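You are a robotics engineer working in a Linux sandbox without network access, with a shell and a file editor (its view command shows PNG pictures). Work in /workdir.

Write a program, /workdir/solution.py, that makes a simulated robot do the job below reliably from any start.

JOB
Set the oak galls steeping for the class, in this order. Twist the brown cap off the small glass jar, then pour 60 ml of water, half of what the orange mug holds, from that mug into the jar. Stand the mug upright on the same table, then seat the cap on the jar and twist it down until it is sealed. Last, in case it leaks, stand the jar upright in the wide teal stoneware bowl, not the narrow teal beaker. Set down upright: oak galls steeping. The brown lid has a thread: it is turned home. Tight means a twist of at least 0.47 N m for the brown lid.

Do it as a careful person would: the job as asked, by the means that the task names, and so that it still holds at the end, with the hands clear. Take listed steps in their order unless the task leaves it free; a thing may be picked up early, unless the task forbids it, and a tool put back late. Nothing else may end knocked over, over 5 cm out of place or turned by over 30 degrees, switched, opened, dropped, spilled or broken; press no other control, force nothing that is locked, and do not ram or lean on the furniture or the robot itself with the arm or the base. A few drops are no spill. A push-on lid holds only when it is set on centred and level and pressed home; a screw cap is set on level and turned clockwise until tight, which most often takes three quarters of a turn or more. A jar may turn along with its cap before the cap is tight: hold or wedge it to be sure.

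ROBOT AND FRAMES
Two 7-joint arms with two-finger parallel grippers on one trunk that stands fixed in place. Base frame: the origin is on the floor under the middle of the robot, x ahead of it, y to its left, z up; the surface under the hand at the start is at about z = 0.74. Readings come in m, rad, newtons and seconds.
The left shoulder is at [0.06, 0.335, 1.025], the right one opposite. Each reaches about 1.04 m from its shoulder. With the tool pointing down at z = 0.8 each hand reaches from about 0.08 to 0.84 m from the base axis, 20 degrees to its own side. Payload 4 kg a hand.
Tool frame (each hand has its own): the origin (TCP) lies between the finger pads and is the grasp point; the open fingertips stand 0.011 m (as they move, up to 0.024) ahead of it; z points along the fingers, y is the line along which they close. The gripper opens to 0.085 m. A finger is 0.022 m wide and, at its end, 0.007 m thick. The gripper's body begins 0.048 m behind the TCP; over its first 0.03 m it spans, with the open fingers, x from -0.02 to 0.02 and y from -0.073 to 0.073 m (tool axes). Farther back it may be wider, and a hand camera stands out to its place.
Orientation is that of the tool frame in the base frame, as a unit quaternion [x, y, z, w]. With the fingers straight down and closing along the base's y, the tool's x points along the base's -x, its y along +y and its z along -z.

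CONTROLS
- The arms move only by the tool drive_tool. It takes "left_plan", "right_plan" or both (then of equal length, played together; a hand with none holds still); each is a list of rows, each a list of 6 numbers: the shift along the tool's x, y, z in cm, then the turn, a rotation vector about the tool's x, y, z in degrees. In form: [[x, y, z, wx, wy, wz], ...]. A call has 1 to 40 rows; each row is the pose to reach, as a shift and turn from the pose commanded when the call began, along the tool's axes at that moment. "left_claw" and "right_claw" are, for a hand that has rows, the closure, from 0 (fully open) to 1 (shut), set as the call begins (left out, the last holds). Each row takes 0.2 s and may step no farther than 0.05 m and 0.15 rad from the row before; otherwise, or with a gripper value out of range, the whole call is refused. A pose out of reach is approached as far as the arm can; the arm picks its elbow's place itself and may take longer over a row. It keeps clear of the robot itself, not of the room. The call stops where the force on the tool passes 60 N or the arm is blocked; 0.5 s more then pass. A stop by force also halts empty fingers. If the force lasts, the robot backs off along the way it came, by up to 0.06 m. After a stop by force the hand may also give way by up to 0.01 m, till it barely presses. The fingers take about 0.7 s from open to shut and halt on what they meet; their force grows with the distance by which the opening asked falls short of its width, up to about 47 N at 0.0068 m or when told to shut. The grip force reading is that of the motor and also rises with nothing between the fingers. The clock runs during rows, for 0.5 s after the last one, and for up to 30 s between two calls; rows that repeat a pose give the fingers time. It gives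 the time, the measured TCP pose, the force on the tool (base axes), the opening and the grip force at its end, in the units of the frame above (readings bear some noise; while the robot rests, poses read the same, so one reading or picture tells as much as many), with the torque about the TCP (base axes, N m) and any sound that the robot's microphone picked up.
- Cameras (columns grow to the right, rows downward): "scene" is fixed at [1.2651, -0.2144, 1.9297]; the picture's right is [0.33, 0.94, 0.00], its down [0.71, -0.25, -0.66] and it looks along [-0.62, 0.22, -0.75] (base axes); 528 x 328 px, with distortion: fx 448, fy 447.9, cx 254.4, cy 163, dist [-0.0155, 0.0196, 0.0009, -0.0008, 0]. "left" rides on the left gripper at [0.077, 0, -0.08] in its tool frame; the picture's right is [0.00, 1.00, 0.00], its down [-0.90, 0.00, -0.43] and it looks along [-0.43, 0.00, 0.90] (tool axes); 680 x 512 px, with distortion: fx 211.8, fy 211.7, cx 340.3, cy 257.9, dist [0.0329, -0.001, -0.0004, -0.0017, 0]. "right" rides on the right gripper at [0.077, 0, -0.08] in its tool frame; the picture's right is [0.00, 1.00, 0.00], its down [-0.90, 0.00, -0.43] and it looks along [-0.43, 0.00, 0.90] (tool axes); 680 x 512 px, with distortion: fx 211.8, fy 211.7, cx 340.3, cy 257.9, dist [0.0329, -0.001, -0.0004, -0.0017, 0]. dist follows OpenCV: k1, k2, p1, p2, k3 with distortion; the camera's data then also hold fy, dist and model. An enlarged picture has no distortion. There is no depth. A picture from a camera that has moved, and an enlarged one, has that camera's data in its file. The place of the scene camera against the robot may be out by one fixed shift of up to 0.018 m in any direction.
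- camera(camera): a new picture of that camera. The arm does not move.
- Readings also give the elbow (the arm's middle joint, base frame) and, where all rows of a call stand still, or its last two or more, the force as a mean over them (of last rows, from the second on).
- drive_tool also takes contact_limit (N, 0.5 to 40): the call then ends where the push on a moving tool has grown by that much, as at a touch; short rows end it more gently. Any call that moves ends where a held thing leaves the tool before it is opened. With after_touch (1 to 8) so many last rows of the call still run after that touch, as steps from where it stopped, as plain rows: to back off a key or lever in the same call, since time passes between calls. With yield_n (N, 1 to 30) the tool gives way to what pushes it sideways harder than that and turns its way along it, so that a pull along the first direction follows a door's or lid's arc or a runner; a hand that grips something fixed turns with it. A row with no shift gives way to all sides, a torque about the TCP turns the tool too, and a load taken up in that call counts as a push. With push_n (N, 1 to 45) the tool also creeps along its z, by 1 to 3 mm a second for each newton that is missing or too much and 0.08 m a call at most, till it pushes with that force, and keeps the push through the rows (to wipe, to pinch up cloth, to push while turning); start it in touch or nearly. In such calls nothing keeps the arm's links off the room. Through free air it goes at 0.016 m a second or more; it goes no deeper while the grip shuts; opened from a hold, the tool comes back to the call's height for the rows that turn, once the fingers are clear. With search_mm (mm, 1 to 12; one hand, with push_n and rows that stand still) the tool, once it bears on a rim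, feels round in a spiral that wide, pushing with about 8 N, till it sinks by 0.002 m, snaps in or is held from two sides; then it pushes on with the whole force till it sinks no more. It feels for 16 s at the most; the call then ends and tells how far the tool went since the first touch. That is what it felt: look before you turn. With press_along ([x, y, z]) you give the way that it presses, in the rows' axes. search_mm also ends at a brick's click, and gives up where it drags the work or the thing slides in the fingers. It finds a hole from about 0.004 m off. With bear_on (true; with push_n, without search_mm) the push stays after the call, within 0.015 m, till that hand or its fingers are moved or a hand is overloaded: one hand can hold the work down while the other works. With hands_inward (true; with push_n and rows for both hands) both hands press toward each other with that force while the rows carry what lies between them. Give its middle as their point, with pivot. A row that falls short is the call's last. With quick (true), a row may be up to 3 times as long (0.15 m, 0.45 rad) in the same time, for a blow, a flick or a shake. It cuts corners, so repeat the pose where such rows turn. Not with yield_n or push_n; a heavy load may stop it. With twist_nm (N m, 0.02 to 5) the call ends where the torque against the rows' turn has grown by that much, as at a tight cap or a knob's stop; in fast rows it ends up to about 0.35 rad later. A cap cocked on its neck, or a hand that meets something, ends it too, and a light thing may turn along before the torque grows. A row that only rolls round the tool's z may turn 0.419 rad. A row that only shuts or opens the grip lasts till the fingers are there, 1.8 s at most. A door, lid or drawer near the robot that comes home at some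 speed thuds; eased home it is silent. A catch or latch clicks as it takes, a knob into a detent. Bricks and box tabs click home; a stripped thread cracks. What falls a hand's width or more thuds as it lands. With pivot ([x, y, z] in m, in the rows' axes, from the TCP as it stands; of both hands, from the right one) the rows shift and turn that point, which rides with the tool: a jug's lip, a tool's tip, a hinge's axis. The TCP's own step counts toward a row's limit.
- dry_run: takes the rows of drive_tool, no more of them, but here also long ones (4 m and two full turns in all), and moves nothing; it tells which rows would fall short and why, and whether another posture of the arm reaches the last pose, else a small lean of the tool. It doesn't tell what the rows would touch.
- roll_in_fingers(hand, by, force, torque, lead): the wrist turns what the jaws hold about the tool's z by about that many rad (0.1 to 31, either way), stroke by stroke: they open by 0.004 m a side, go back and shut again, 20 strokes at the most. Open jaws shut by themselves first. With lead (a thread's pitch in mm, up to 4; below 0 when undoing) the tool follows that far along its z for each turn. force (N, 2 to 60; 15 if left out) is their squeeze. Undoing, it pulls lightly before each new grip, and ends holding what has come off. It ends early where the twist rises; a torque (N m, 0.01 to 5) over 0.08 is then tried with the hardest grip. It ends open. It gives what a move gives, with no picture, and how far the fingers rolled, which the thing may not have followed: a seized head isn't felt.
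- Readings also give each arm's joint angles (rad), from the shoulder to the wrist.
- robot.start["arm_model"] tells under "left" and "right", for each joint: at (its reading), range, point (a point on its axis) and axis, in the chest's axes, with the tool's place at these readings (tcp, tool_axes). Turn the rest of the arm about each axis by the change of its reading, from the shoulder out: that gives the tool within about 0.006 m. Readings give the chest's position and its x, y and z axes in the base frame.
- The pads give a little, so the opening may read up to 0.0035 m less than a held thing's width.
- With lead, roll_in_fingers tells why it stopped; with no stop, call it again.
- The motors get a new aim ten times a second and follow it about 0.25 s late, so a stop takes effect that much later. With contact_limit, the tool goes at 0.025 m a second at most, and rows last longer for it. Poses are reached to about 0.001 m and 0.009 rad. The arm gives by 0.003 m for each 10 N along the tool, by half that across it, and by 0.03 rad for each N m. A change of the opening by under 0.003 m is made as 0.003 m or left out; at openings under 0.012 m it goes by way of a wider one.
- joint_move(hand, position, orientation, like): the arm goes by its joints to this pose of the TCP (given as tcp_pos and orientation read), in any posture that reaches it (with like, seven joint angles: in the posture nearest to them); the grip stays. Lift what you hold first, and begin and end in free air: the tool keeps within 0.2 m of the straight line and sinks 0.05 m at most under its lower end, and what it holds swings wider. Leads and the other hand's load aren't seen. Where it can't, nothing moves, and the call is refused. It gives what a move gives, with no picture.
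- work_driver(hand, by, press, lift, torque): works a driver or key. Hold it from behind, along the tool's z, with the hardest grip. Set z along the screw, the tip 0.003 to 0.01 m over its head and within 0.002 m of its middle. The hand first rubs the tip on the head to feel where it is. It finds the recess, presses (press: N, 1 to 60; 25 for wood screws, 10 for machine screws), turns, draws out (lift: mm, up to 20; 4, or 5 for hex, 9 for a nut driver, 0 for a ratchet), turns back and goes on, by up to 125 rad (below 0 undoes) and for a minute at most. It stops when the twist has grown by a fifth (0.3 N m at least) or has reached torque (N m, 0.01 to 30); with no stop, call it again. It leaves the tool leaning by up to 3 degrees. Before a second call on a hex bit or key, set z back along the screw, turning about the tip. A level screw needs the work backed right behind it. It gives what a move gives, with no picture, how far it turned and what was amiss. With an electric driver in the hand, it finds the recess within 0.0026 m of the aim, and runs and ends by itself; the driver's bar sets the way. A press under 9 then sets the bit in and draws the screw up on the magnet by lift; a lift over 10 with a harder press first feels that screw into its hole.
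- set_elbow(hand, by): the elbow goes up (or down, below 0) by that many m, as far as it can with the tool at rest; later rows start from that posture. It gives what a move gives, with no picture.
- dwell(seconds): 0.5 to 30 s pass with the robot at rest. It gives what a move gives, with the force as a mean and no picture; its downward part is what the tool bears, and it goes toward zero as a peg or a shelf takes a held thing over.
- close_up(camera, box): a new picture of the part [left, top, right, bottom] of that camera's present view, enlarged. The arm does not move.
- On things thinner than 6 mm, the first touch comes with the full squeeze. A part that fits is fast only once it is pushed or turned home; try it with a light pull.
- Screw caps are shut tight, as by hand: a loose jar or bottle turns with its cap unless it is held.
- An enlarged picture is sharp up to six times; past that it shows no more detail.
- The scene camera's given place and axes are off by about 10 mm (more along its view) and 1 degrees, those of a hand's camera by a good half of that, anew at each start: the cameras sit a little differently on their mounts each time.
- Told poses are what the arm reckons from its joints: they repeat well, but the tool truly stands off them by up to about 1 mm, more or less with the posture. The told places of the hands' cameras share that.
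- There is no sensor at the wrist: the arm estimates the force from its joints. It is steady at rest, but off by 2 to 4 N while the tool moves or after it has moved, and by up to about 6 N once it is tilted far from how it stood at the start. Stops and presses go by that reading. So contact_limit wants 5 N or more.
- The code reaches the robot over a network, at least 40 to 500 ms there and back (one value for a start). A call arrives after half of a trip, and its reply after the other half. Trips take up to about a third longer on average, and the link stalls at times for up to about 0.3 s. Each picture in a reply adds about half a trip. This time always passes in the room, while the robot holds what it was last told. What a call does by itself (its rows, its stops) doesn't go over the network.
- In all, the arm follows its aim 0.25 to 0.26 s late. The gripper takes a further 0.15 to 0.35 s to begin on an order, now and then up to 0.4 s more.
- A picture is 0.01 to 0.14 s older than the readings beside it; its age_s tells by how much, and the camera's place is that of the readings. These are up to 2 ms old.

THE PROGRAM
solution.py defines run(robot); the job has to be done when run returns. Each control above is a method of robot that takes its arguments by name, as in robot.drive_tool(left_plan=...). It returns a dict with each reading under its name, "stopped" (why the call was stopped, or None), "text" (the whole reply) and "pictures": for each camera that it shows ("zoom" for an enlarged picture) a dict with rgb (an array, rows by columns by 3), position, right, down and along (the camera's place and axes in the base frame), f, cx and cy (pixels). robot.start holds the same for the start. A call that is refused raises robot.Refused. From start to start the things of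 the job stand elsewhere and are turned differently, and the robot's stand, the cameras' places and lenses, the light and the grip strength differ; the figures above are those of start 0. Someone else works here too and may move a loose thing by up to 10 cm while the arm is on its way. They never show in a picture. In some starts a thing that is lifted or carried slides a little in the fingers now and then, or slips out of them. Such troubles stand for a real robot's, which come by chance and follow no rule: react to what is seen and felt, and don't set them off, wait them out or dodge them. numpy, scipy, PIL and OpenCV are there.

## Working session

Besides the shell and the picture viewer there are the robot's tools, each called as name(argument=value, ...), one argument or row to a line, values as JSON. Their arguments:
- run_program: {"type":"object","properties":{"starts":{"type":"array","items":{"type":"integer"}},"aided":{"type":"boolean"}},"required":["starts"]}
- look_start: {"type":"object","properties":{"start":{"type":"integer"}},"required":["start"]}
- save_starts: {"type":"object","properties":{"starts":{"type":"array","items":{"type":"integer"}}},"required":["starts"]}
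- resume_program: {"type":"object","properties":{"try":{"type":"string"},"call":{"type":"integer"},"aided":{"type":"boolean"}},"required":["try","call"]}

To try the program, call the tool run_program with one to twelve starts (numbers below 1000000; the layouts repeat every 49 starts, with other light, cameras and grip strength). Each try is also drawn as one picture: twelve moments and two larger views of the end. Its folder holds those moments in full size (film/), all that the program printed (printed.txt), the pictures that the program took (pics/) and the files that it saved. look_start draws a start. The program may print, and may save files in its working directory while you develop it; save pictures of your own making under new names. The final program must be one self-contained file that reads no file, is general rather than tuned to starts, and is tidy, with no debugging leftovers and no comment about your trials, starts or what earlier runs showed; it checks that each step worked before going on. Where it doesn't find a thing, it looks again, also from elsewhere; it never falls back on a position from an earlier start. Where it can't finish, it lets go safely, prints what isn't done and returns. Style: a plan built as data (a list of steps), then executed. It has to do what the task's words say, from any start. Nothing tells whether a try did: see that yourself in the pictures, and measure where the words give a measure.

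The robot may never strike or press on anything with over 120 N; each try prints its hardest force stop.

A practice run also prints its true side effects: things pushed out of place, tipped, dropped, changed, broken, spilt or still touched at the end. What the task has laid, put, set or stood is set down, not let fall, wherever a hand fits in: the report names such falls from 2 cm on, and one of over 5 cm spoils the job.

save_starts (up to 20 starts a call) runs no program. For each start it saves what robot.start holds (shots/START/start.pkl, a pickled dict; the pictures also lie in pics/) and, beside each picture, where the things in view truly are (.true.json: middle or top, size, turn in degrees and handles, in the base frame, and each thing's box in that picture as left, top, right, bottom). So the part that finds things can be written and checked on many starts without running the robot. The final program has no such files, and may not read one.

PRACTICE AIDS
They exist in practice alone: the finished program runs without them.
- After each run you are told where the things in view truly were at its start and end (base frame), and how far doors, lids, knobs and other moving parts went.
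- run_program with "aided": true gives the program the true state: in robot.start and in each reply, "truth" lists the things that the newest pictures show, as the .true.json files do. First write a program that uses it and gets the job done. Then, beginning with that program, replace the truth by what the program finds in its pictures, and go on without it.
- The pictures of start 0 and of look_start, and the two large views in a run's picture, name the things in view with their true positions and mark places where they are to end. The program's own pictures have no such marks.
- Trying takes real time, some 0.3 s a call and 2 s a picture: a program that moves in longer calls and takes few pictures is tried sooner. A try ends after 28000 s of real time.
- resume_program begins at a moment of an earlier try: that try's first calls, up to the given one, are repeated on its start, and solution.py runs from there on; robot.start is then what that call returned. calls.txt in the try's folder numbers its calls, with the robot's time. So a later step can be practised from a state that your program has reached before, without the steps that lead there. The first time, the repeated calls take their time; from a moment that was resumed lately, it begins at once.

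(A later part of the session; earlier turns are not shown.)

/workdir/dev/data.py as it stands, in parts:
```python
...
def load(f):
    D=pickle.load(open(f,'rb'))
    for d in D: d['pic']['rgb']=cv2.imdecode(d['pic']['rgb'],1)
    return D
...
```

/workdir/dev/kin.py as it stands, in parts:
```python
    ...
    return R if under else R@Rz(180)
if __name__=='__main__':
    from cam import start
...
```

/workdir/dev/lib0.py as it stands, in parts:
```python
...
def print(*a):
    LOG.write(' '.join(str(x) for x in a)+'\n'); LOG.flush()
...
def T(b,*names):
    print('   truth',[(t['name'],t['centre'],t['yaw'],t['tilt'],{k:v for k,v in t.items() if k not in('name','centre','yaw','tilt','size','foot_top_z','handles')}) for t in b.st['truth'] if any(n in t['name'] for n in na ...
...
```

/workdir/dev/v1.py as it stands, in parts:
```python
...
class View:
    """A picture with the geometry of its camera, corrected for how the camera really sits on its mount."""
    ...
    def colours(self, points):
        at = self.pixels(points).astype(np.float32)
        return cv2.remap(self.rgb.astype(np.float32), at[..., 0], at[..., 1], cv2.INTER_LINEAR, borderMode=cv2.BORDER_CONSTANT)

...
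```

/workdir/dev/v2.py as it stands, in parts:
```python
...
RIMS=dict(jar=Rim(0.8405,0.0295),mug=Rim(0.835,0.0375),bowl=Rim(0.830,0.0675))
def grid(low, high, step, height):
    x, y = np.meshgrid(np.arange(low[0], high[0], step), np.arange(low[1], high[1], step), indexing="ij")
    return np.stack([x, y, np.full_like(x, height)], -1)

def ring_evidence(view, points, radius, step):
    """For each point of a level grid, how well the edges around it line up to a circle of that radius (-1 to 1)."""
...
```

```bash
cd /workdir; cat > dev/t5.py <<'E'
import sys,time; sys.path.insert(0,'dev')
from v2 import *; from data import *
np.set_printoptions(precision=1,suppress=True,linewidth=200)
C=pickle.load(open('dev/cal.pkl','rb'))
def fit(view,c,rim,dbg=None):
    ang=np.radians(np.arange(0,360,3.)); u=np.c_[np.cos(ang),np.sin(ang)]; r0=rim.radius
    for band in (0.004,0.0025,0.002):
        rad=r0+np.arange(-band-0.001,band+0.001,0.0001)
        P=np.concatenate([c+u[:,None]*rad[None,:,None],np.full((len(u),len(rad),1),rim.height)],-1)
        im=cv2.GaussianBlur(np.sqrt(view.colours(P)+4),(0,0),sigmaX=3,sigmaY=0.7)
        g=np.linalg.norm(np.gradient(im,axis=1),axis=-1)[:,10:-10]
        pts=c+u*rad[10:-10][g.argmax(1)][:,None]
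        r=least_squares(lambda x:np.linalg.norm(pts-x[:2],axis=1)-x[2],np.r_[c,r0],loss='cauchy',f_scale=0.0005,x_scale=0.001)
        c=r.x[:2]; r0=r.x[2]
    return c,r0,np.mean(abs(r.fun)<0.0008)
rows=[]
for f in sorted(glob.glob('runs/028_*/data.pkl')):
    D=load(f); T=tru(D[-1]); o=f[9:16]; row=[]
    for d in D[-3:]:
        v=View(d['pic'],C[f,d['hand']]); n=d['tag']; r=RIMS[n]
        P=grid(T[n]-0.12,T[n]+0.12,0.001,r.height); E=ring_evidence(v,P,r.radius,0.001); i=np.unravel_index(E.argmax(),E.shape)
        c,r0,q=fit(v,P[i][:2],r)
        u=T[n]-v.origin[:2]; u/=np.linalg.norm(u); M=np.array([u,[-u[1],u[0]]])
        o+=f" | {n} {E[i]:.2f} {M@(P[i][:2]-T[n])*1000} fit {M@(c-T[n])*1000} r{r0*1000:.1f} q{q:.2f}"
        if n=='mug':
            a=np.arctan2(u[1],u[0])+np.radians(np.arange(-80,80,1.)); z=np.arange(0.835,0.735,-0.00025)
            W=np.stack(np.broadcast_arrays(c[0]+0.035*np.cos(a)[None],c[1]+0.035*np.sin(a)[None],z[:,None]),-1)
            rows.append(v.colours(W))
    print(o)
cv2.imwrite('dev/m.png',np.hstack(rows)[...,::-1].astype(np.uint8))
E
time python dev/t5.py
```

```text
start1/ | jar 0.78 [0. 0.] fit [-0.3  0.2] r29.5 q0.96 | bowl 1.00 [-1.8  2.2] fit [ 0.4 -1.4] r67.6 q0.67 | mug 0.88 [5.  1.9] fit [5.5 1.2] r38.3 q0.69
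start11 | jar 0.87 [0. 2.] fit [0.1 2.3] r29.5 q0.97 | bowl 1.00 [-1.8  2.6] fit [0.4 2.1] r66.0 q0.92 | mug 1.02 [3.9 1.2] fit [3.9 0.2] r37.5 q0.73
start12 | jar 1.03 [ 1.1 -0.9] fit [ 0.9 -0.5] r29.1 q1.00 | bowl 0.91 [-1.8 -2.2] fit [-0.6  0.2] r65.7 q0.66 | mug 1.04 [0.7 1.2] fit [1.6 0.3] r37.7 q0.77
start17 | jar 0.94 [ 2. -1.] fit [ 1.7 -1.4] r29.6 q0.99 | bowl 1.01 [ 2.2 -2.8] fit [ 2.3 -2.1] r67.8 q0.74 | mug 0.99 [-1. -0.] fit [-0.5 -1.9] r38.1 q0.72
start21 | jar 0.90 [0. 0.] fit [-0.   0.3] r29.3 q0.98 | bowl 1.05 [-2.7  2.3] fit [-1.3  0.5] r69.4 q0.78 | mug 0.93 [ 1.  -0.1] fit [0.6 0.8] r37.6 q0.64
start31 | jar 0.58 [-1.  -0.2] fit [-0.6 -0.2] r29.0 q0.91 | bowl 0.93 [-3.2 -0.3] fit [-1.6 -0.2] r68.6 q0.77 | mug 0.93 [ 2.1 -1.9] fit [3.  0.3] r38.5 q0.58
start33 | jar 0.75 [-1.  1.] fit [-0.8  0.8] r29.5 q0.91 | bowl 1.01 [1.8 2.2] fit [1.9 1.9] r67.3 q0.74 | mug 0.94 [ 3.9 -1.2] fit [ 3.8 -0.9] r37.6 q0.71
start38 | jar 0.60 [-2.  -1.1] fit [-2.3  0.8] r27.8 q0.96 | bowl 0.87 [-3.6  0.3] fit [-3.   1.2] r65.8 q0.53 | mug 0.99 [0.7 1.3] fit [0.6 1.9] r37.9 q0.68
start42 | jar 0.97 [3.  0.2] fit [2.5 0.1] r29.7 q1.00 | bowl 0.99 [1.5 1.7] fit [ 2.6 -0.1] r67.9 q0.73 | mug 1.00 [ 1.4 -0.2] fit [ 1.6 -0.1] r37.6 q0.68
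start44 | jar 0.47 [-12.9  -4.3] fit [-10.4  -3.3] r30.9 q0.39 | bowl 0.52 [-0.8 -9.9] fit [-0.6 -9.2] r67.1 q0.42 | mug 1.04 [1.6 1.6] fit [2.6 0.1] r38.0 q0.72
start45 | jar 0.85 [0.1 1. ] fit [0.1 0.6] r29.5 q0.98 | bowl 1.05 [0.2 3.2] fit [-0.3  2.9] r67.6 q0.62 | mug 1.01 [-0.9  0.5] fit [0.3 0.3] r37.1 q0.78
start48 | jar 0.58 [ 4.1 -6.9] fit [ 4.  -4.1] r31.5 q0.96 | bowl 0.69 [ 3.7 -9.6] fit [ 5.6 -8. ] r67.9 q0.44 | mug 0.92 [3.1 0.5] fit [3.3 1.4] r38.0 q0.64
real	0m3.308s
user	0m2.628s
sys	0m0.206s
```

View /workdir/dev/m.png

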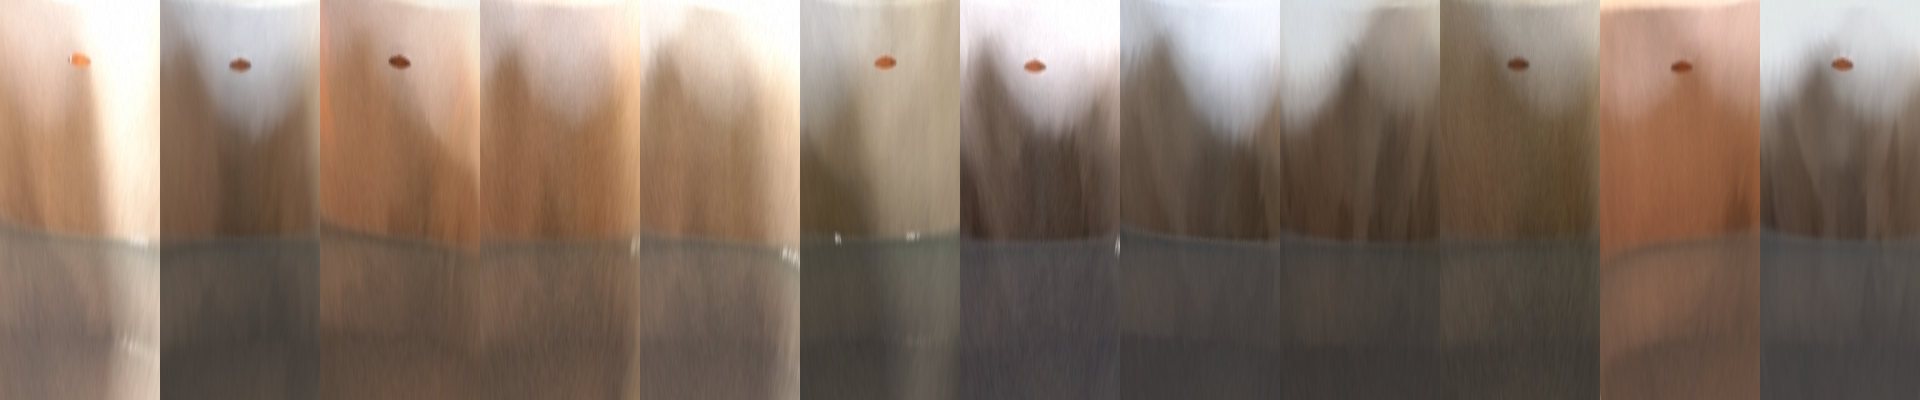

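```bash
cd /workdir; cat > dev/v3.py <<'E'
from v2 import *
TABLE=0.74
def calibrate2(pictures,dbg=False,plane=True,res=0.0015,ct=0.01):
    sift = cv2.SIFT_create(4000, contrastThreshold=ct)
    features = []
    for picture in pictures:
        view=View(picture)
        points=grid(view.origin[:2]-0.6,view.origin[:2]+0.6,res,TABLE)
        image=cv2.cvtColor(view.colours(points),cv2.COLOR_RGB2GRAY)
        mask=cv2.erode((image>0).astype(np.uint8),np.ones((15,15)))
        keys, signatures = sift.detectAndCompute(image.astype(np.uint8), mask)
        spots=points[0,0]+res*np.array([(k.pt[1]-0.25,k.pt[0]-0.25,0) for k in keys])
        rays=(spots-view.origin)@view.axes
        features.append((rays/np.linalg.norm(rays,axis=1,keepdims=True), np.sqrt(signatures)))
    pairs = []
    for i, j in itertools.combinations(range(len(pictures)), 2):
        found = cv2.BFMatcher().knnMatch(features[i][1], features[j][1], k=2)
        index = np.array([(a.queryIdx, a.trainIdx) for a, b in found if a.distance < 0.85 * b.distance], int).reshape(-1, 2)
        a, b = features[i][0][index[:, 0]], features[j][0][index[:, 1]]
        moved = np.linalg.norm(a - b, axis=1) > 0.03
        pairs.append((i, j, a[moved], b[moved]))

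    def misses(error,both=False):
        views = [View(picture, error) for picture in pictures]
        out = [];H=[];I=[]
        for i, j, a, b in pairs:
            a, b, base = a @ views[i].axes.T, b @ views[j].axes.T, views[j].origin - views[i].origin
            spread = np.hypot(np.linalg.norm(np.cross(base, a), axis=1), np.linalg.norm(np.cross(base, b), axis=1))
            n=np.cross(a, b)
            out.append(n @ base / spread)
            t=(np.cross(base,b)*n).sum(1)/(n*n).sum(1); H.append(views[i].origin+a*t[:,None]); I.append(np.full(len(a),i*10+j))
        if both: return np.concatenate(out),np.concatenate(H),np.concatenate(I)
        return np.concatenate(out)

    error, prior = np.zeros(6), np.array([0.005,0.005,0.01,0.01,0.01,0.01])
    for noise in (0.02, 0.008, 0.003, 0.0015):
        m,H,I=misses(error,True)
        good = (np.abs(m) < 4 * noise)&(H[:,2]<1.0)&(H[:,2]>-0.3)
        r = least_squares(lambda e: np.r_[misses(e)[good] / noise, 0.5*e / prior], error, x_scale=prior, loss="cauchy"); error=r.x
    m,H,I=misses(error,True); z=H[good,2]; tb=abs(z-TABLE)<0.02
    return error,good.sum(),np.sqrt(np.diag(np.linalg.inv(r.jac.T@r.jac))),np.median(np.abs(m[good])),tb.sum(),np.median(z[tb]),np.median(z[abs(z)<0.1]),(abs(z)<0.1).sum(),np.bincount(I[good])
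E
cat > dev/t6.py <<'E'
import sys,time; sys.path.insert(0,'dev')
from v3 import *; from data import *
np.set_printoptions(precision=1,suppress=True,linewidth=200)
C={}
for f in sorted(glob.glob('runs/028_*/data.pkl')):
    D=load(f)
    for h in ('left','right'):
        t=time.time(); e,n,sd,med,nt,zt,zf,nf,I=calibrate2([d['pic'] for d in D if d['hand']==h and d['tag'] in('start','survey')],True)
        C[f,h]=e; print(f[9:16],h,n,e*1000,sd*1000,'%.4f %.1fs table %d %.4f floor %d %.3f'%(med,time.time()-t,nt,zt,nf,zf),I[I>0])
pickle.dump(C,open('dev/cal.pkl','wb'))
E
python dev/t6.py; python dev/t5.py
```

```text
start1/ left 446 [ 1.  -6.   2.6  2.9  3.3 -0.1] [0.3 0.4 0.5 0.9 0.5 0.8] 0.0012 1.7s table 185 0.7386 floor 12 -0.002 [ 86  42  10  16  35  22 134  31  43  27]
start1/ right 1643 [-5.9  1.6  5.8 -0.8  0.3 -5.4] [0.2 0.4 0.6 0.3 0.2 0.5] 0.0005 1.1s table 124 0.7440 floor 1281 -0.001 [438  98  71 253 121 110 339  89  67  57]
start11 left 587 [ -1.    1.4 -11.8  -6.7  -4.5   9.7] [0.2 0.3 0.5 0.7 0.3 0.5] 0.0008 1.6s table 173 0.7407 floor 110 0.001 [164 112  16  40  46  20  82  32  66   9]
start11 right 715 [-3.9  2.5 13.5  9.   5.4  1.7] [0.4 0.6 1.3 0.4 0.5 0.9] 0.0008 1.2s table 62 0.7435 floor 453 0.001 [273  19  17 155  46  41 118  16  23   7]
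start12 left 763 [ 1.4  4.8 -8.8  4.5 -6.5  7.7] [0.2 0.3 0.4 0.6 0.3 0.4] 0.0009 1.8s table 289 0.7395 floor 92 -0.010 [150 149  32  63  61  41 145  49  47  26]
start12 right 1542 [  3.7   2.2 -16.9   5.2   1.6   0.2] [0.2 0.3 0.5 0.3 0.3 0.6] 0.0005 1.2s table 228 0.7426 floor 1145 0.007 [465  72  95 292  86 135 288  31  23  55]
start17 left 629 [ 2.4 -1.7 -6.4 -5.5  3.4 -2.5] [0.2 0.5 0.6 0.7 0.4 0.8] 0.0011 2.0s table 216 0.7445 floor 99 0.007 [293  36  24  43  37  20  87  31  46  12]
start17 right 1034 [ 0.4 -1.6  7.2 -3.   7.3 -6.8] [0.1 0.2 0.5 0.3 0.2 0.4] 0.0005 1.1s table 123 0.7414 floor 750 0.003 [182 143  60  84  75  98 252  57  52  31]
start21 left 643 [ 3.6  2.1  5.5  3.8 -8.5 -2.8] [0.2 0.5 0.5 0.9 0.5 0.6] 0.0010 1.3s table 179 0.7405 floor 3 0.006 [229  70  26  57  41  13 135  31  31  10]
start21 right 931 [ 0.7  1.8  0.6  7.6  0.1 -7.8] [0.2 0.4 0.7 0.4 0.4 0.9] 0.0008 1.3s table 83 0.7432 floor 642 0.011 [327  26  46 173  37  66 187  29  15  25]
start31 left 583 [ 5.5  1.3 -3.3  2.1 -4.   5.1] [0.2 0.3 0.5 0.6 0.3 0.6] 0.0007 1.1s table 162 0.7415 floor 138 0.011 [163  90  13  37  42  21 119  20  56  22]
start31 right 1633 [ 6.   1.8 -2.  -3.5 -1.6 -1.1] [0.2 0.4 0.6 0.3 0.3 0.6] 0.0004 1.2s table 66 0.7418 floor 1408 -0.001 [463  27  93 318  71 140 366  31  59  65]
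start33 left 495 [-5.9 -5.9 -0.8 -7.   1.2  1.6] [0.2 0.4 0.5 0.7 0.5 0.7] 0.0012 1.2s table 204 0.7391 floor 22 0.003 [120  34  15  25  55  28 115  45  40  18]
start33 right 1165 [ 1.   1.8 -1.  -6.3 14.4  8.5] [0.3 0.4 0.6 0.4 0.5 1. ] 0.0005 1.1s table 76 0.7427 floor 956 0.009 [410  21  47 249  34  86 273  20   4  21]
start38 left 781 [ 4.   5.1 10.3  0.8 -2.4  0.8] [0.2 0.3 0.5 0.4 0.3 0.5] 0.0008 1.2s table 230 0.7420 floor 146 0.021 [255  64  21  56  71  21 170  44  67  12]
start38 right 974 [  0.5   5.1 -12.7   0.2 -12.1  -2.7] [0.3 0.5 0.8 0.4 0.4 0.9] 0.0006 1.1s table 30 0.7393 floor 787 -0.002 [369  21  60 169  22  92 201  13  14  13]
start42 left 765 [ 0.6  7.5 -9.1 -5.7 10.4  1.5] [0.3 0.4 0.6 0.8 0.5 0.8] 0.0008 1.6s table 188 0.7400 floor 9 -0.030 [360  32   9  75  59   8 151  23  36  12]
start42 right 833 [ 4.3  3.8 -0.9  0.5 -5.2 -8.1] [0.1 0.1 0.5 0.3 0.3 0.6] 0.0005 2.0s table 164 0.7412 floor 479 0.007 [124 138  57  43  36  97 255  47   9  27]
start44 left 433 [ -4.    1.5 -10.8 -20.    4.2  -2.8] [0.2 0.3 0.5 0.7 0.4 0.7] 0.0009 1.2s table 117 0.7409 floor 73 -0.002 [100  93  13  30  21  20  66  35  46   9]
start44 right 528 [ 4.   3.7  0.3 -7.6 -2.1  4.9] [0.3 0.4 1.  0.4 0.4 1. ] 0.0005 1.2s table 69 0.7428 floor 352 0.016 [195  32  11  59  56  13 116  25  17   4]
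start45 left 488 [ -0.5  -3.2 -11.4  -1.8   6.3  -1.3] [0.3 0.5 0.8 0.9 0.5 0.8] 0.0008 1.8s table 136 0.7398 floor 4 -0.028 [146   5   7 138  22  10  95  28  28   9]
start45 right 683 [ -8.6  -0.9  -3.3 -10.6  -3.3  -4.8] [0.2 0.3 0.6 0.4 0.3 0.6] 0.0005 1.3s table 53 0.7410 floor 580 0.005 [ 62  24  23  29  47  73 287  31  46  61]
start48 left 618 [  1.3   2.6   2.9  -3.1   2.1 -15.7] [0.2 0.3 0.5 0.6 0.4 0.7] 0.0007 1.1s table 170 0.7414 floor 110 -0.005 [235  63  16  42  35  15 118  29  49  16]
start48 right 1102 [  4.9   1.4  11.6 -13.    5.7   2.3] [0.2 0.4 0.8 0.3 0.3 0.7] 0.0007 1.7s table 50 0.7401 floor 901 0.003 [218  53  69 107  89  99 316  61  53  37]
start1/ | jar 0.73 [-0.1  1. ] fit [0.2 0.7] r29.8 q0.97 | bowl 1.00 [-0.1 -1. ] fit [ 1.  -0.9] r68.1 q0.65 | mug 0.91 [4.4 2.7] fit [4.5 1.2] r37.8 q0.63
start11 | jar 0.81 [1. 1.] fit [0.7 0.9] r29.1 q0.96 | bowl 0.99 [-2.4  1.4] fit [-0.2  1. ] r65.3 q0.90 | mug 1.02 [3.9 2.2] fit [4.4 0.5] r37.8 q0.73
start12 | jar 1.08 [ 1.1 -0.9] fit [ 0.6 -0.7] r29.3 q1.00 | bowl 0.96 [ 2.1 -0.8] fit [-0.1  0.3] r66.2 q0.70 | mug 1.05 [1.9 0.6] fit [2.1 0.2] r37.5 q0.77
start17 | jar 0.95 [ 2. -1.] fit [ 2.4 -1.2] r29.4 q0.99 | bowl 1.03 [ 2.2 -2.8] fit [ 2.7 -1.9] r67.4 q0.74 | mug 0.97 [ 0. -0.] fit [ 0.4 -1.7] r38.4 q0.73
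start21 | jar 0.91 [1. 0.] fit [ 1.2 -0.2] r29.2 q0.98 | bowl 1.03 [-1.7  2.2] fit [-0.1  0.1] r69.2 q0.78 | mug 0.94 [1.1 0.9] fit [1.1 1.4] r37.7 q0.64
start31 | jar 0.63 [1.  0.2] fit [1.1 0.1] r29.3 q0.88 | bowl 0.96 [-1.7  1.4] fit [1.9 1.4] r67.1 q0.64 | mug 0.97 [3.  0.1] fit [3.2 0.5] r38.2 q0.59
start33 | jar 0.77 [1. 0.] fit [0.7 0.3] r29.6 q0.92 | bowl 1.01 [3.8 2.4] fit [3.3 1.9] r67.5 q0.71 | mug 0.95 [ 1.9 -1.1] fit [ 1.7 -0.7] r37.6 q0.68
start38 | jar 0.96 [0. 0.] fit [-0.4 -0.1] r29.2 q0.97 | bowl 1.00 [0.4 1.3] fit [-0.6  0.5] r68.0 q0.51 | mug 1.00 [0.6 1.3] fit [1.  2.2] r37.7 q0.69
start42 | jar 0.96 [3.  0.2] fit [2.9 0.1] r29.8 q1.00 | bowl 0.98 [2.8 1.1] fit [3.1 0.2] r68.0 q0.73 | mug 0.99 [0.8 0.6] fit [1.  1.2] r37.8 q0.69
start44 | jar 0.64 [ 0.1 -1. ] fit [-0.  -1.2] r29.1 q0.97 | bowl 0.97 [0.8 2.1] fit [1.2 1.2] r67.2 q0.68 | mug 1.04 [1.6 1.6] fit [1.8 0.4] r37.7 q0.73
start45 | jar 0.81 [0.1 1. ] fit [0.3 0.8] r29.3 q0.98 | bowl 1.06 [0.2 3.2] fit [0.2 3.2] r67.2 q0.64 | mug 0.99 [-1.7  1. ] fit [ 2. -0.] r38.1 q0.77
start48 | jar 0.73 [0. 0.] fit [-0.5 -0.3] r29.1 q0.95 | bowl 0.97 [-1.9  1.2] fit [-1.2 -0.1] r68.9 q0.83 | mug 0.95 [1.8 0.9] fit [2.1 1.4] r37.8 q0.63
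```

```bash
cd /workdir; cat > dev/v4.py <<'E'
from v2 import *
TABLE=0.74
def landmarks(picture):
    view = View(picture)
    step = 0.0015
    points = grid(view.origin[:2] - 0.6, view.origin[:2] + 0.6, step, TABLE)
    image = cv2.cvtColor(view.colours(points), cv2.COLOR_RGB2GRAY)
    inside = cv2.erode((image > 0).astype(np.uint8), np.ones((15, 15)))
    keys, signatures = cv2.SIFT_create(4000, contrastThreshold=0.01, enable_precise_upscale=True).detectAndCompute(image.astype(np.uint8), inside)
    rays = (points[0, 0] + step * np.array([(key.pt[1], key.pt[0], 0) for key in keys]) - view.origin) @ view.axes
    return rays / np.linalg.norm(rays, axis=1, keepdims=True), np.sqrt(signatures)

def calibrate3(pictures,W=1.0,final=0.0015):
    features=[landmarks(p) for p in pictures]
    pairs = []
    for i, j in itertools.combinations(range(len(pictures)), 2):
        found = cv2.BFMatcher().knnMatch(features[i][1], features[j][1], k=2)
        pairs += [(i, j, *features[i][0][a.queryIdx], *features[j][0][a.trainIdx]) for a, b in found if a.distance < 0.85 * b.distance]
    pairs=np.array(pairs); pairs=pairs[np.linalg.norm(pairs[:,2:5]-pairs[:,5:],axis=1)>0.03]
    I,J=pairs[:,0].astype(int),pairs[:,1].astype(int)
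    def misses(error,level):
        views = [View(picture, error) for picture in pictures]
        O=np.array([v.origin for v in views]); A=np.array([v.axes for v in views])
        a=np.einsum('nij,nj->ni',A[I],pairs[:,2:5]); b=np.einsum('nij,nj->ni',A[J],pairs[:,5:]); base=O[J]-O[I]
        n=np.cross(a,b)
        skew=(n*base).sum(1)/np.hypot(np.linalg.norm(np.cross(base, a), axis=1), np.linalg.norm(np.cross(base, b), axis=1))
        t=(np.cross(base,b)*n).sum(1)/(n*n).sum(1); z=O[I,2]+a[:,2]*t
        return skew,z,(z-level)*np.linalg.norm(n,axis=1)/(O[I,2]-level)/1.4
    error, prior = np.zeros(6), np.array([0.005,0.005,0.01,0.01,0.01,0.01])
    for noise in (0.02, 0.008, 0.003, final, final):
        m,z,_=misses(error,0)
        level=np.where(z>0.4,TABLE,0); m,z,q=misses(error,level)
        good = (np.abs(m) < 4 * noise)&(z<1.0)&(z>-0.3)
        flat=good&(abs(q)<0.008)&(noise<0.005)
        w=1/np.sqrt(np.bincount(I*10+J,good)[I*10+J]/30+1) if W<0 else np.ones(len(I))
        def f(e):
            m,z,q=misses(e,level); return np.r_[(m*w)[good]/noise,abs(W)*(q*w)[flat]/noise,0.5*e/prior]
        r = least_squares(f, error, x_scale=prior, loss="cauchy"); error=r.x
    return error
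E
cat > dev/t7.py <<'E'
import sys,time; sys.path.insert(0,'dev')
import v4
from v4 import *; from data import *
np.set_printoptions(precision=1,suppress=True,linewidth=200)
src=open('dev/t5.py').read(); exec(src[src.index('def fit'):src.index('rows=[]')])
cache={}; L=v4.landmarks
def lm(p):
    if id(p) not in cache: cache[id(p)]=L(p)
    return cache[id(p)]
v4.landmarks=lm
DD={f:load(f) for f in sorted(glob.glob('runs/028_*/data.pkl'))}
for W,final in ((0,0.0015),(1,0.0015),(-1,0.0015),(1,0.003),(0.5,0.0015)):
    R=[];C={}
    for f,D in DD.items():
        T=tru(D[-1]); a=np.radians(T['handle']); T['mug']+=0.001*np.array([np.cos(a),np.sin(a)])
        for h in ('left','right'): C[f,h]=calibrate3([d['pic'] for d in D if d['hand']==h and d['tag'] in('start','survey')],W,final)
        row=[]
        for d in D[-3:]:
            v=View(d['pic'],C[f,d['hand']]); n=d['tag']; r=RIMS[n]
            P=grid(T[n]-0.12,T[n]+0.12,0.001,r.height); E=ring_evidence(v,P,r.radius,0.001); i=np.unravel_index(E.argmax(),E.shape)
            c,r0,q=fit(v,P[i][:2],r)
            u=T[n]-v.origin[:2]; u/=np.linalg.norm(u); M=np.array([u,[-u[1],u[0]]]); row+=[*(M@(c-T[n])),r0]
        R.append(row)
    R=np.array(R)*1000; print(W,final,'mean',R.mean(0),'sd',R.std(0),'max',abs(R-R.mean(0)).max(0))
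    if W==1 and final==0.0015: pickle.dump(C,open('dev/cal.pkl','wb')); print(R)
E
time python dev/t7.py
```

```text
0 0.0015 mean [ 0.8 -0.2 29.3  0.7  0.4 67.7  1.8  0.6 37.8] sd [1.  0.6 0.2 1.3 1.2 1.1 0.8 1.  0.2] max [2.2 1.  0.4 2.4 2.5 2.2 1.7 2.1 0.4]
1 0.0015 mean [ 0.6 -0.2 29.3  0.8  0.4 67.2  1.8  0.5 37.8] sd [1.  0.5 0.1 1.3 1.2 0.9 1.  0.9 0.2] max [2.4 0.8 0.3 2.1 2.3 1.9 2.2 1.9 0.3]
[[-0.6  0.5 29.4 -0.1 -1.1 67.5  4.   0.9 38.1]
 [ 1.  -0.2 29.1 -0.3  0.2 65.4  3.3  0.5 37.8]
 [ 0.3 -0.9 29.2 -0.9  0.2 66.1  1.2  0.2 37.6]
 [ 2.1 -1.  29.4  2.6 -1.7 67.5  0.  -1.4 37.8]
 [ 0.9 -0.2 29.1 -0.3  0.1 69.   2.   1.4 37.6]
 [ 0.8  0.3 29.4  1.9  1.3 67.1  2.3  0.4 38. ]
 [ 0.3 -0.1 29.4  2.3  1.6 67.1  1.9 -0.8 37.9]
 [-0.4  0.1 29.2 -0.5  0.7 68.1  2.   2.2 37.5]
 [ 3.   0.2 29.6  3.   0.2 67.7  2.1  1.  37.8]
 [-0.3 -1.  29.2  1.   1.4 67.4  0.8  0.5 37.7]
 [ 0.1  0.3 29.1  0.   2.7 66.9  1.1 -0.  38. ]
 [ 0.1 -0.6 29.2  1.5 -0.5 67.1  1.3  1.2 37.9]]
-1 0.0015 mean [ 0.6 -0.3 29.3  0.7  0.4 67.4  1.8  0.5 37.8] sd [1.  0.5 0.1 1.3 1.2 1.  1.1 0.9 0.2] max [2.4 0.9 0.3 2.3 2.3 1.9 2.3 1.9 0.3]
1 0.003 mean [ 0.5 -0.3 29.2  0.9  0.4 67.4  1.6  0.5 37.9] sd [1.  0.5 0.2 1.2 1.2 0.6 0.8 0.9 0.6] max [2.5 0.9 0.4 2.  2.3 1.5 1.5 1.9 1.8]
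0.5 0.0015 mean [ 0.6 -0.2 29.3  1.   0.4 67.4  1.8  0.5 37.8] sd [1.  0.5 0.2 1.3 1.2 0.7 1.  0.9 0.2] max [2.4 0.9 0.4 2.  2.3 1.6 2.2 2.  0.3]
real	1m42.852s
user	2m21.457s
sys	0m6.202s
```

```bash
cd /workdir; cat > dev/t8.py <<'E'
import sys,time; sys.path.insert(0,'dev')
from v4 import *; from data import *
np.set_printoptions(precision=1,suppress=True,linewidth=200)
C=pickle.load(open('dev/cal.pkl','rb'))
def fit(view,c,rim,mode):
    ang=np.radians(np.arange(0,360,3.)); u=np.c_[np.cos(ang),np.sin(ang)]; r0=rim.radius
    for band in (0.004,0.0025,0.002):
        rad=r0+np.arange(-band-0.001,band+0.001,0.0001)
        P=np.concatenate([c+u[:,None]*rad[None,:,None],np.full((len(u),len(rad),1),rim.height)],-1)
        im=cv2.GaussianBlur(np.sqrt(view.colours(P)+4),(0,0),sigmaX=3,sigmaY=0.7)
        g=np.gradient(im,axis=1)
        g=(np.linalg.norm(g,axis=-1) if mode is None else g@np.array(mode))[:,10:-10]
        pts=c+u*rad[10:-10][g.argmax(1)][:,None]
        r=least_squares(lambda x:np.linalg.norm(pts-x[:2],axis=1)-x[2],np.r_[c,r0],loss='cauchy',f_scale=0.0005,x_scale=0.001)
        c=r.x[:2]; r0=r.x[2]
    return c,r0,np.mean(abs(r.fun)<0.0008)
def handle(v,c):
    a=np.radians(np.arange(0,360,1.))[:,None,None]; r=np.linspace(0.052,0.068,9)[None,:,None]; z=np.interp(r,[0.052,0.06,0.068],[0.822,0.820,0.812])
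    def strip(lat):
        l=np.array(lat)[None,None,:]
        P=np.stack(np.broadcast_arrays(c[0]+r*np.cos(a)-l*np.sin(a),c[1]+r*np.sin(a)+l*np.cos(a),z),-1).reshape(360,-1,3)
        im=np.log(v.colours(P)+10)
        return im.reshape(360,9,-1,3).mean(2)
    m,l,rr=strip([-0.004,-0.002,0,0.002,0.004]),strip([0.011,0.013,0.015]),strip([-0.011,-0.013,-0.015])
    out=[]
    for w in ([1,-1,0],[1,0,-1],[1,-0.5,-0.5]):
        s=np.minimum((m-l)@w,(m-rr)@w).mean(1); s=np.convolve(np.r_[s[-10:],s,s[:10]],np.hanning(21)/10,'valid'); i=s.argmax(); d=abs((np.arange(360)-i+180)%360-180)
        out.append((i,s[i],s[d>25].max()))
    return out
ims=[]
for f in sorted(glob.glob('runs/028_*/data.pkl')):
    D=load(f); T=tru(D[-1]); o=f[9:16]; a=np.radians(T['handle']); T['mug']+=0.001*np.array([np.cos(a),np.sin(a)])
    d=D[-1]; v=View(d['pic'],C[f,'left'])
    u=T['mug']-v.origin[:2]; u/=np.linalg.norm(u); M=np.array([u,[-u[1],u[0]]])
    for mode in ([1,0,-1],[0,0,-1],[0.5,0,-1]):
        c,r0,q=fit(v,T['mug'],RIMS['mug'],mode); o+=f" {M@(c-T['mug'])*1000} r{r0*1000:.1f} q{q:.2f}"
    for i,s,s2 in handle(v,c): o+=f" | {(i-T['handle']+180)%360-180:.0f} {s:.2f} {s2:.2f}"
    print(o); ims.append(v.rgb[:512,84:596])
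cv2.imwrite('dev/m.png',cv2.resize(np.vstack([np.hstack([cv2.resize(i,(512,512)) for i in ims[k:k+4]]) for k in (0,4,8)])[...,::-1],None,fx=0.75,fy=0.75,interpolation=cv2.INTER_AREA))
E
time python dev/t8.py
```

```text
start1/ [1.9 0.3] r39.5 q1.00 [2.  0.3] r39.6 q1.00 [2.  0.3] r39.6 q1.00 | 90 0.02 0.01 | 88 0.08 0.07 | 88 0.05 0.04
start11 [2.  0.7] r38.4 q1.00 [2.1 0.7] r38.5 q0.97 [2.  0.7] r38.4 q0.98 | 1 0.12 0.01 | 1 0.24 0.10 | 1 0.18 0.06
start12 [ 0.2 -0.8] r38.6 q1.00 [ 0.2 -0.8] r38.7 q1.00 [ 0.2 -0.8] r38.6 q1.00 | 43 0.02 0.02 | 43 0.07 0.02 | 43 0.05 0.02
start17 [-1.3 -1.3] r38.4 q1.00 [-1.1 -1.2] r38.6 q0.96 [-1.2 -1.2] r38.5 q0.97 | -2 0.10 0.01 | -3 0.11 0.04 | -3 0.10 0.02
start21 [0.6 0.8] r38.2 q0.98 [0.9 0.6] r38.6 q0.96 [0.9 0.8] r38.4 q0.93 | -163 0.12 0.03 | -162 0.16 0.06 | -162 0.14 0.05
start31 [0.9 0.8] r38.3 q1.00 [1.  0.8] r38.5 q0.93 [0.9 0.8] r38.4 q0.97 | 1 0.12 0.01 | 2 0.14 0.06 | 2 0.13 0.03
start33 [ 0.4 -0.7] r38.5 q0.93 [ 0.6 -0.7] r38.6 q0.90 [ 0.5 -0.7] r38.5 q0.93 | -2 0.10 0.05 | 123 0.18 0.13 | 123 0.12 0.10
start38 [0.5 1.6] r38.1 q0.95 [0.7 1.6] r38.2 q0.93 [0.6 1.6] r38.1 q0.93 | -1 0.05 0.00 | -2 0.06 0.03 | -2 0.06 0.02
start42 [0.7 0.7] r38.4 q0.97 [0.9 1. ] r38.6 q0.89 [0.7 0.7] r38.4 q0.97 | -1 0.11 0.03 | -2 0.15 0.06 | -2 0.13 0.03
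start44 [-0.7  0.6] r38.2 q1.00 [-0.5  0.5] r38.4 q1.00 [-0.6  0.6] r38.3 q1.00 | 1 0.14 0.00 | 0 0.30 0.05 | 1 0.22 0.02
start45 [-0.2  0.6] r38.7 q1.00 [-0.1  0.6] r38.7 q0.89 [-0.1  0.6] r38.7 q0.91 | -46 0.03 0.02 | -175 0.13 0.10 | -175 0.08 0.06
start48 [-0.1  1.1] r38.6 q0.94 [0.  1.2] r38.7 q0.89 [-0.1  1.1] r38.6 q0.93 | 0 0.05 0.01 | 0 0.10 0.04 | 0 0.07 0.02
real	0m2.020s
user	0m2.080s
sys	0m0.061s
```

View /workdir/dev/m.png

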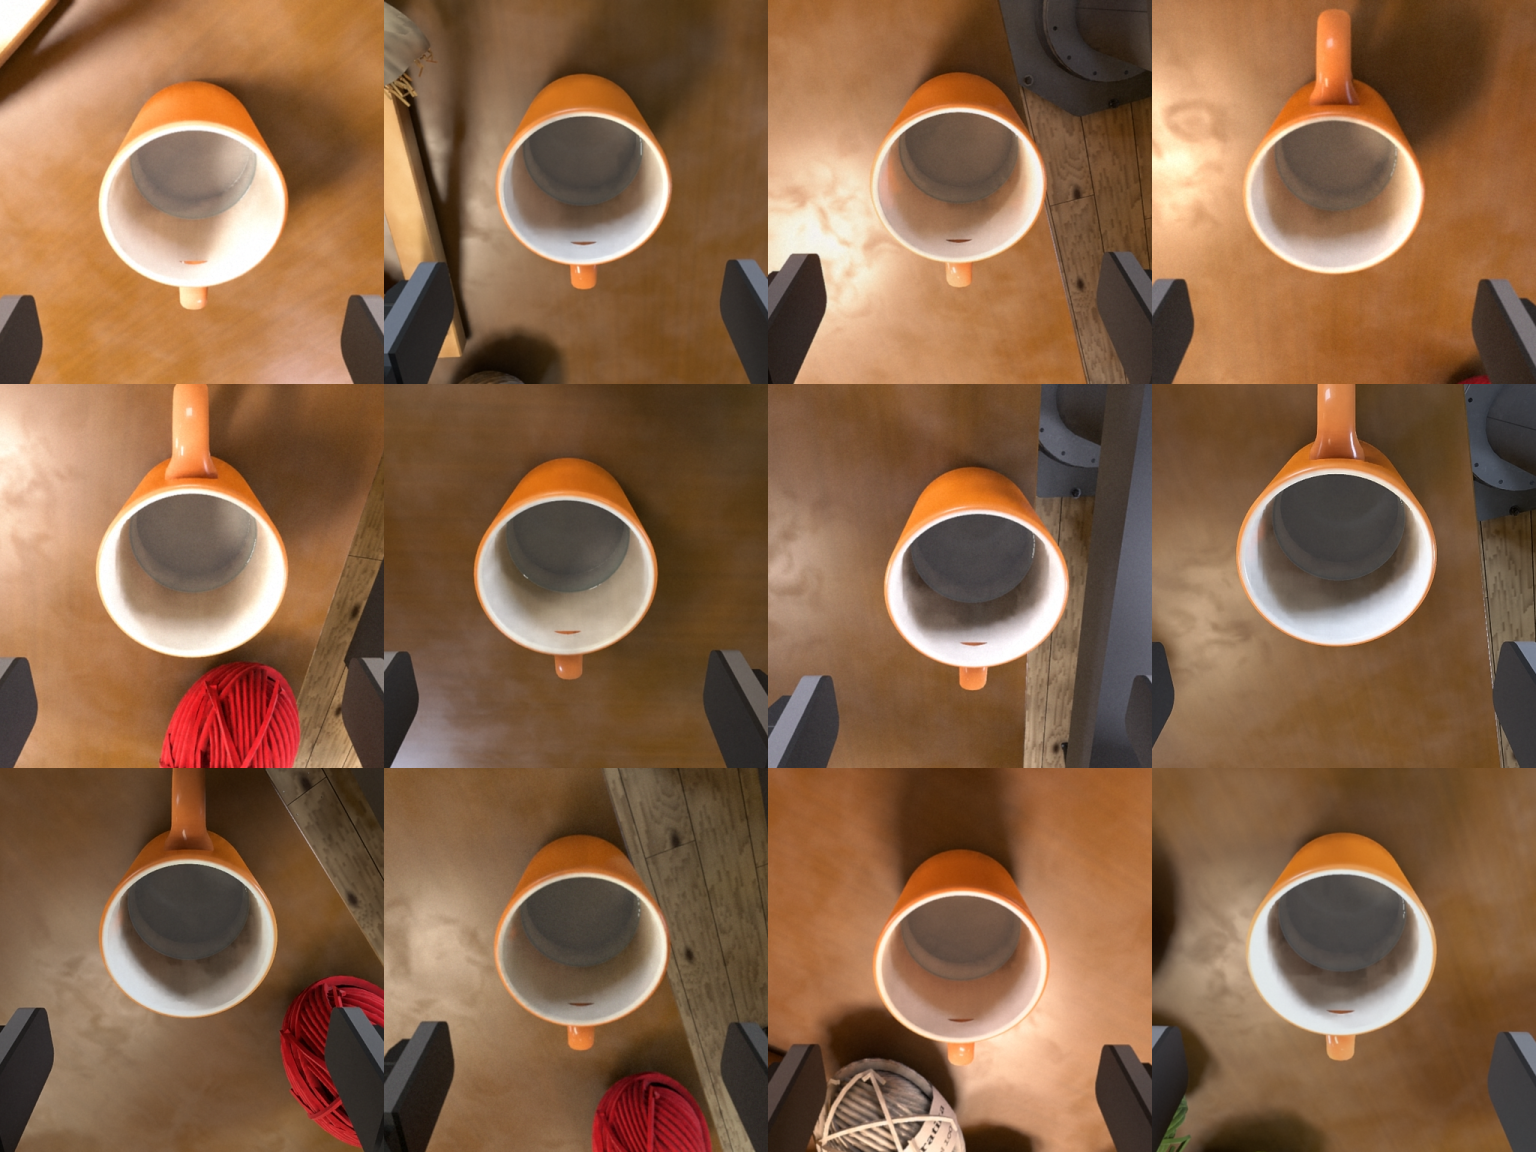

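```bash
cd /workdir; cat > dev/t9.py <<'E'
import sys,time; sys.path.insert(0,'dev')
from v4 import *; from data import *
np.set_printoptions(precision=1,suppress=True,linewidth=200)
C=pickle.load(open('dev/cal.pkl','rb'))
src=open('dev/t8.py').read(); exec(src[src.index('def fit'):src.index('def handle')])
def strips(v,c):
    a=np.radians(np.arange(0,360,1.))[:,None,None]; r=np.arange(0.048,0.0705,0.001)[None,:,None]; z=np.interp(r,[0.048,0.058,0.065,0.07],[0.818,0.816,0.810,0.80])
    l=np.arange(-0.012,0.0121,0.0005)[None,None,:]
    P=np.stack(np.broadcast_arrays(c[0]+r*np.cos(a)-l*np.sin(a),c[1]+r*np.sin(a)+l*np.cos(a),z),-1)
    return np.sqrt(v.colours(P.reshape(360,-1,3))+4).reshape(P.shape)
def handle(v,c):
    S=strips(v,c)
    across=S[:,1:,3:]-S[:,1:,:-3]; along=(S[:,1:]-S[:,:-1])[:,:,1:-2]*1.5
    line=np.linalg.norm(across.mean(1),axis=-1)/(np.sqrt((across**2+along**2).sum(-1).mean(1))+0.15)
    l=np.arange(-0.012,0.0121,0.0005)[1:-2]+0.00025
    e=np.minimum(line[:,(l>0.005)&(l<0.0085)].max(1),line[:,(l<-0.005)&(l>-0.0085)].max(1))
    mid=S[:,:,18:31]; m=mid.mean((1,2)); rough=np.sqrt(((mid[:,1:]-mid[:,:-1])**2).sum(-1).mean((1,2)))
    orange=(m[:,0]>1.15*m[:,1])&(m[:,1]>1.08*m[:,2])
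    return e*orange,rough,m
if __name__=='__main__':
  ims=[]
  for f in sorted(glob.glob('runs/028_*/data.pkl')):
    D=load(f); T=tru(D[-1]); o=f[9:16]; a=np.radians(T['handle']); T['mug']+=0.001*np.array([np.cos(a),np.sin(a)])
    d=D[-1]; v=View(d['pic'],C[f,'left'])
    c,r0,q=fit(v,T['mug'],RIMS['mug'],[1,0,-1])
    def rep(s):
        s=np.convolve(np.r_[s[-4:],s,s[:4]],np.hanning(9)/4,'valid'); i=s.argmax(); d=abs((np.arange(360)-i+180)%360-180)
        return f" | {(i-T['handle']+180)%360-180:.0f} {s[i]:.2f} {s[d>25].max():.2f}"
    e,rough,m=handle(v,c); k=int(T['handle'])%360
    o+=rep(e)+f" rough {rough[k]:.2f} {m[k,0]/m[k,1]:.2f} {m[k,1]/m[k,2]:.2f}"
    E=np.array([handle(View(d['pic'],C[f,d['hand']]),c)[0] for d in D[:-3]])
    o+=rep(np.sort(E,0)[-4:].mean(0))+rep(E.mean(0))
    print(o); ims.append(np.hstack([strips(View(d['pic'],C[f,d['hand']]),c)[k]**2 for d in D[:-3]+D[-1:]]).repeat(2,0))
  cv2.imwrite('dev/m.png',cv2.resize(np.vstack(ims)[...,::-1].clip(0,255).astype(np.uint8),None,fx=2,fy=2))
E
time python dev/t9.py
```

```text
start1/ | 83 0.48 0.27 rough 0.52 1.06 1.10 | 0 0.82 0.42 | -1 0.52 0.25
start11 | 0 0.63 0.41 rough 1.26 1.25 1.30 | -3 0.86 0.42 | -3 0.54 0.20
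start12 | 1 0.48 0.41 rough 0.93 1.17 1.20 | 0 0.89 0.35 | 1 0.49 0.16
start17 | 1 0.87 0.41 rough 0.64 1.34 1.38 | 0 0.89 0.38 | 1 0.60 0.23
start21 | 1 0.87 0.42 rough 0.53 1.21 1.26 | 1 0.89 0.36 | 1 0.59 0.20
start31 | 0 0.60 0.31 rough 1.21 1.26 1.29 | 1 0.81 0.35 | 1 0.56 0.18
start33 | 0 0.67 0.29 rough 1.28 1.24 1.23 | 0 0.73 0.36 | 1 0.44 0.17
start38 | 0 0.60 0.40 rough 3.87 1.26 1.28 | -1 0.83 0.34 | -2 0.49 0.20
start42 | 0 0.81 0.46 rough 0.23 1.36 1.46 | -2 0.71 0.38 | -3 0.40 0.20
start44 | 1 0.56 0.27 rough 1.03 1.27 1.33 | 1 0.78 0.29 | 1 0.42 0.19
start45 | -1 0.63 0.53 rough 1.08 1.16 1.17 | -2 0.70 0.44 | -1 0.35 0.24
start48 | 1 0.68 0.33 rough 1.04 1.18 1.21 | -1 0.41 0.33 | -177 0.17 0.16
real	0m11.211s
user	0m8.856s
sys	0m2.347s
```

View /workdir/dev/m.png

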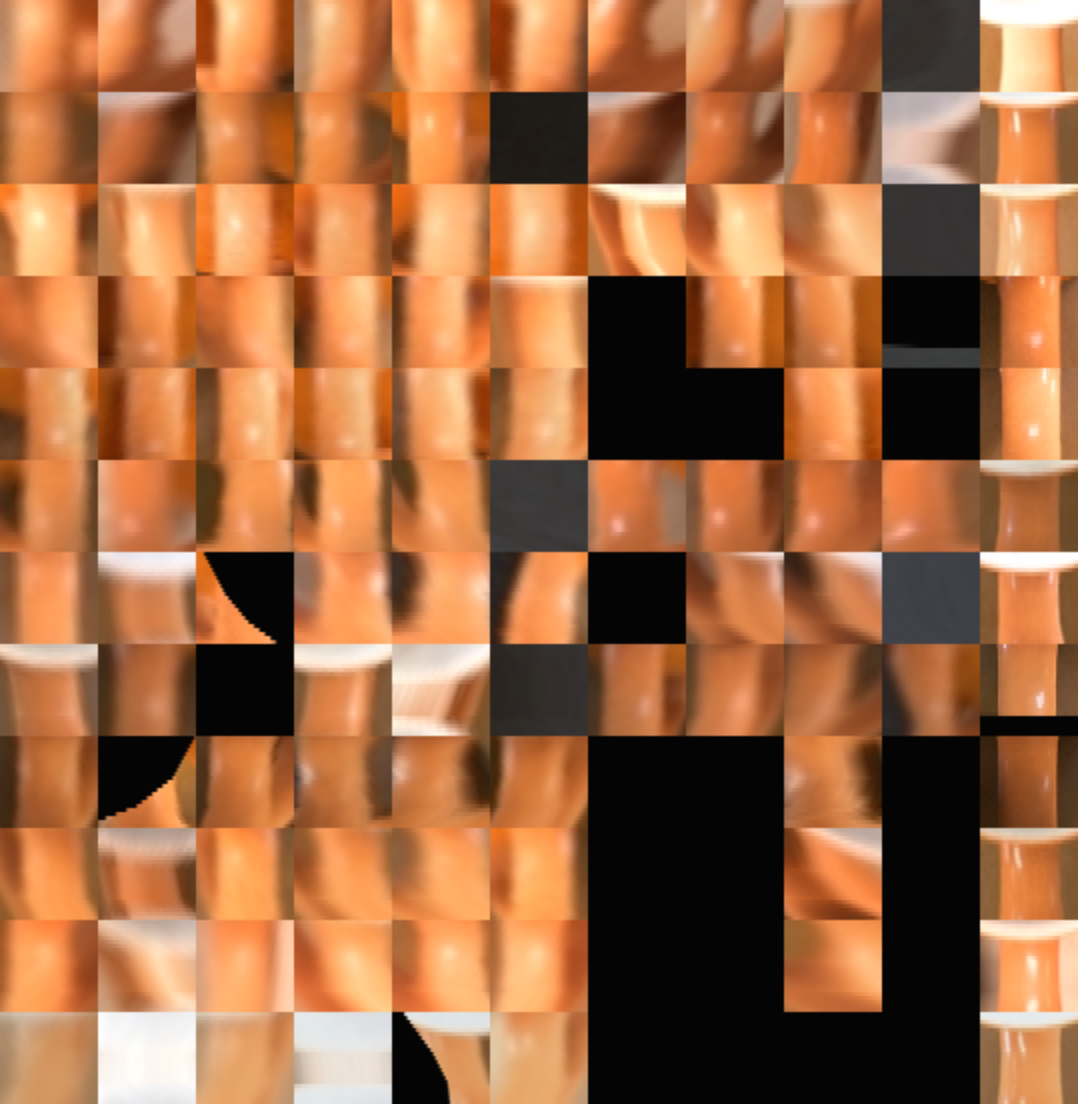

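```bash
cd /workdir; cat > dev/t10.py <<'E'
import sys,time; sys.path.insert(0,'dev')
from v4 import *; from data import *
np.set_printoptions(precision=1,suppress=True,linewidth=200)
C=pickle.load(open('dev/cal.pkl','rb'))
src=open('dev/t8.py').read(); exec(src[src.index('def fit'):src.index('def handle')])
def handle(v,c,eps):
    a=np.radians(np.arange(0,360,1.))[:,None,None]; r=np.arange(0.051,0.0705,0.001)[None,:,None]; z=np.interp(r,[0.048,0.058,0.065,0.07],[0.818,0.816,0.810,0.80])
    l=np.arange(-0.009,0.0091,0.0005)[None,None,:]
    P=np.stack(np.broadcast_arrays(c[0]+r*np.cos(a)-l*np.sin(a),c[1]+r*np.sin(a)+l*np.cos(a),z),-1)
    S=np.sqrt(v.colours(P.reshape(360,-1,3))+4).reshape(P.shape)
    across=S[:,1:,4:]-S[:,1:,:-4]; along=(S[:,1:]-S[:,:-1])[:,:,2:-2]*2
    line=np.linalg.norm((across/(np.sqrt((across**2+along**2).sum(-1,keepdims=True))+eps)).mean(1),axis=-1)
    e=np.minimum(line[:,:6].max(1),line[:,-6:].max(1))
    m=np.median(S[:,:,10:-10],axis=(1,2))
    orange=(m[:,0]>1.1*m[:,2])&(m[:,1]>1.04*m[:,2])
    return e*orange
for f in sorted(glob.glob('runs/028_*/data.pkl')):
    D=load(f); T=tru(D[-1]); o=f[9:16]; a=np.radians(T['handle']); T['mug']+=0.001*np.array([np.cos(a),np.sin(a)])
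    d=D[-1]; v=View(d['pic'],C[f,'left'])
    c,r0,q=fit(v,T['mug'],RIMS['mug'],[1,0,-1])
    def rep(s):
        s=np.convolve(np.r_[s[-4:],s,s[:4]],np.hanning(9)/4,'valid'); i=s.argmax(); d=abs((np.arange(360)-i+180)%360-180)
        return f" | {(i-T['handle']+180)%360-180:.0f} {s[i]:.2f} {s[d>25].max():.2f}"
    for eps in (0.2,0.5,1.0): o+=rep(handle(v,c,eps))
    E=np.array([handle(View(d['pic'],C[f,d['hand']]),c,0.5) for d in D[:-3]])
    o+=rep(np.sort(E,0)[-3:].mean(0))
    print(o)
E
time python dev/t10.py
```

```text
start1/ | 0 0.77 0.49 | 0 0.70 0.34 | 0 0.62 0.23 | 0 0.78 0.42
start11 | -1 0.83 0.43 | 0 0.74 0.35 | 0 0.64 0.27 | -3 0.78 0.38
start12 | -1 0.80 0.52 | -1 0.69 0.36 | -1 0.56 0.23 | 0 0.84 0.31
start17 | 1 0.89 0.42 | 1 0.82 0.29 | 1 0.72 0.20 | 0 0.83 0.29
start21 | 1 0.90 0.50 | 1 0.83 0.38 | 1 0.75 0.27 | 1 0.83 0.33
start31 | 0 0.78 0.40 | 0 0.70 0.27 | 0 0.60 0.17 | 1 0.76 0.34
start33 | 0 0.80 0.39 | 0 0.72 0.33 | 0 0.63 0.27 | 0 0.69 0.30
start38 | 0 0.65 0.47 | 0 0.61 0.31 | 0 0.56 0.21 | -1 0.80 0.27
start42 | 0 0.84 0.49 | 0 0.76 0.34 | 0 0.67 0.23 | -2 0.64 0.29
start44 | 0 0.77 0.43 | 0 0.66 0.30 | 0 0.54 0.22 | 1 0.73 0.35
start45 | -1 0.77 0.57 | -1 0.68 0.44 | -1 0.58 0.31 | -2 0.69 0.31
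start48 | 1 0.83 0.48 | 1 0.75 0.36 | 1 0.65 0.25 | -1 0.47 0.27
real	0m6.645s
user	0m5.480s
sys	0m1.137s
```

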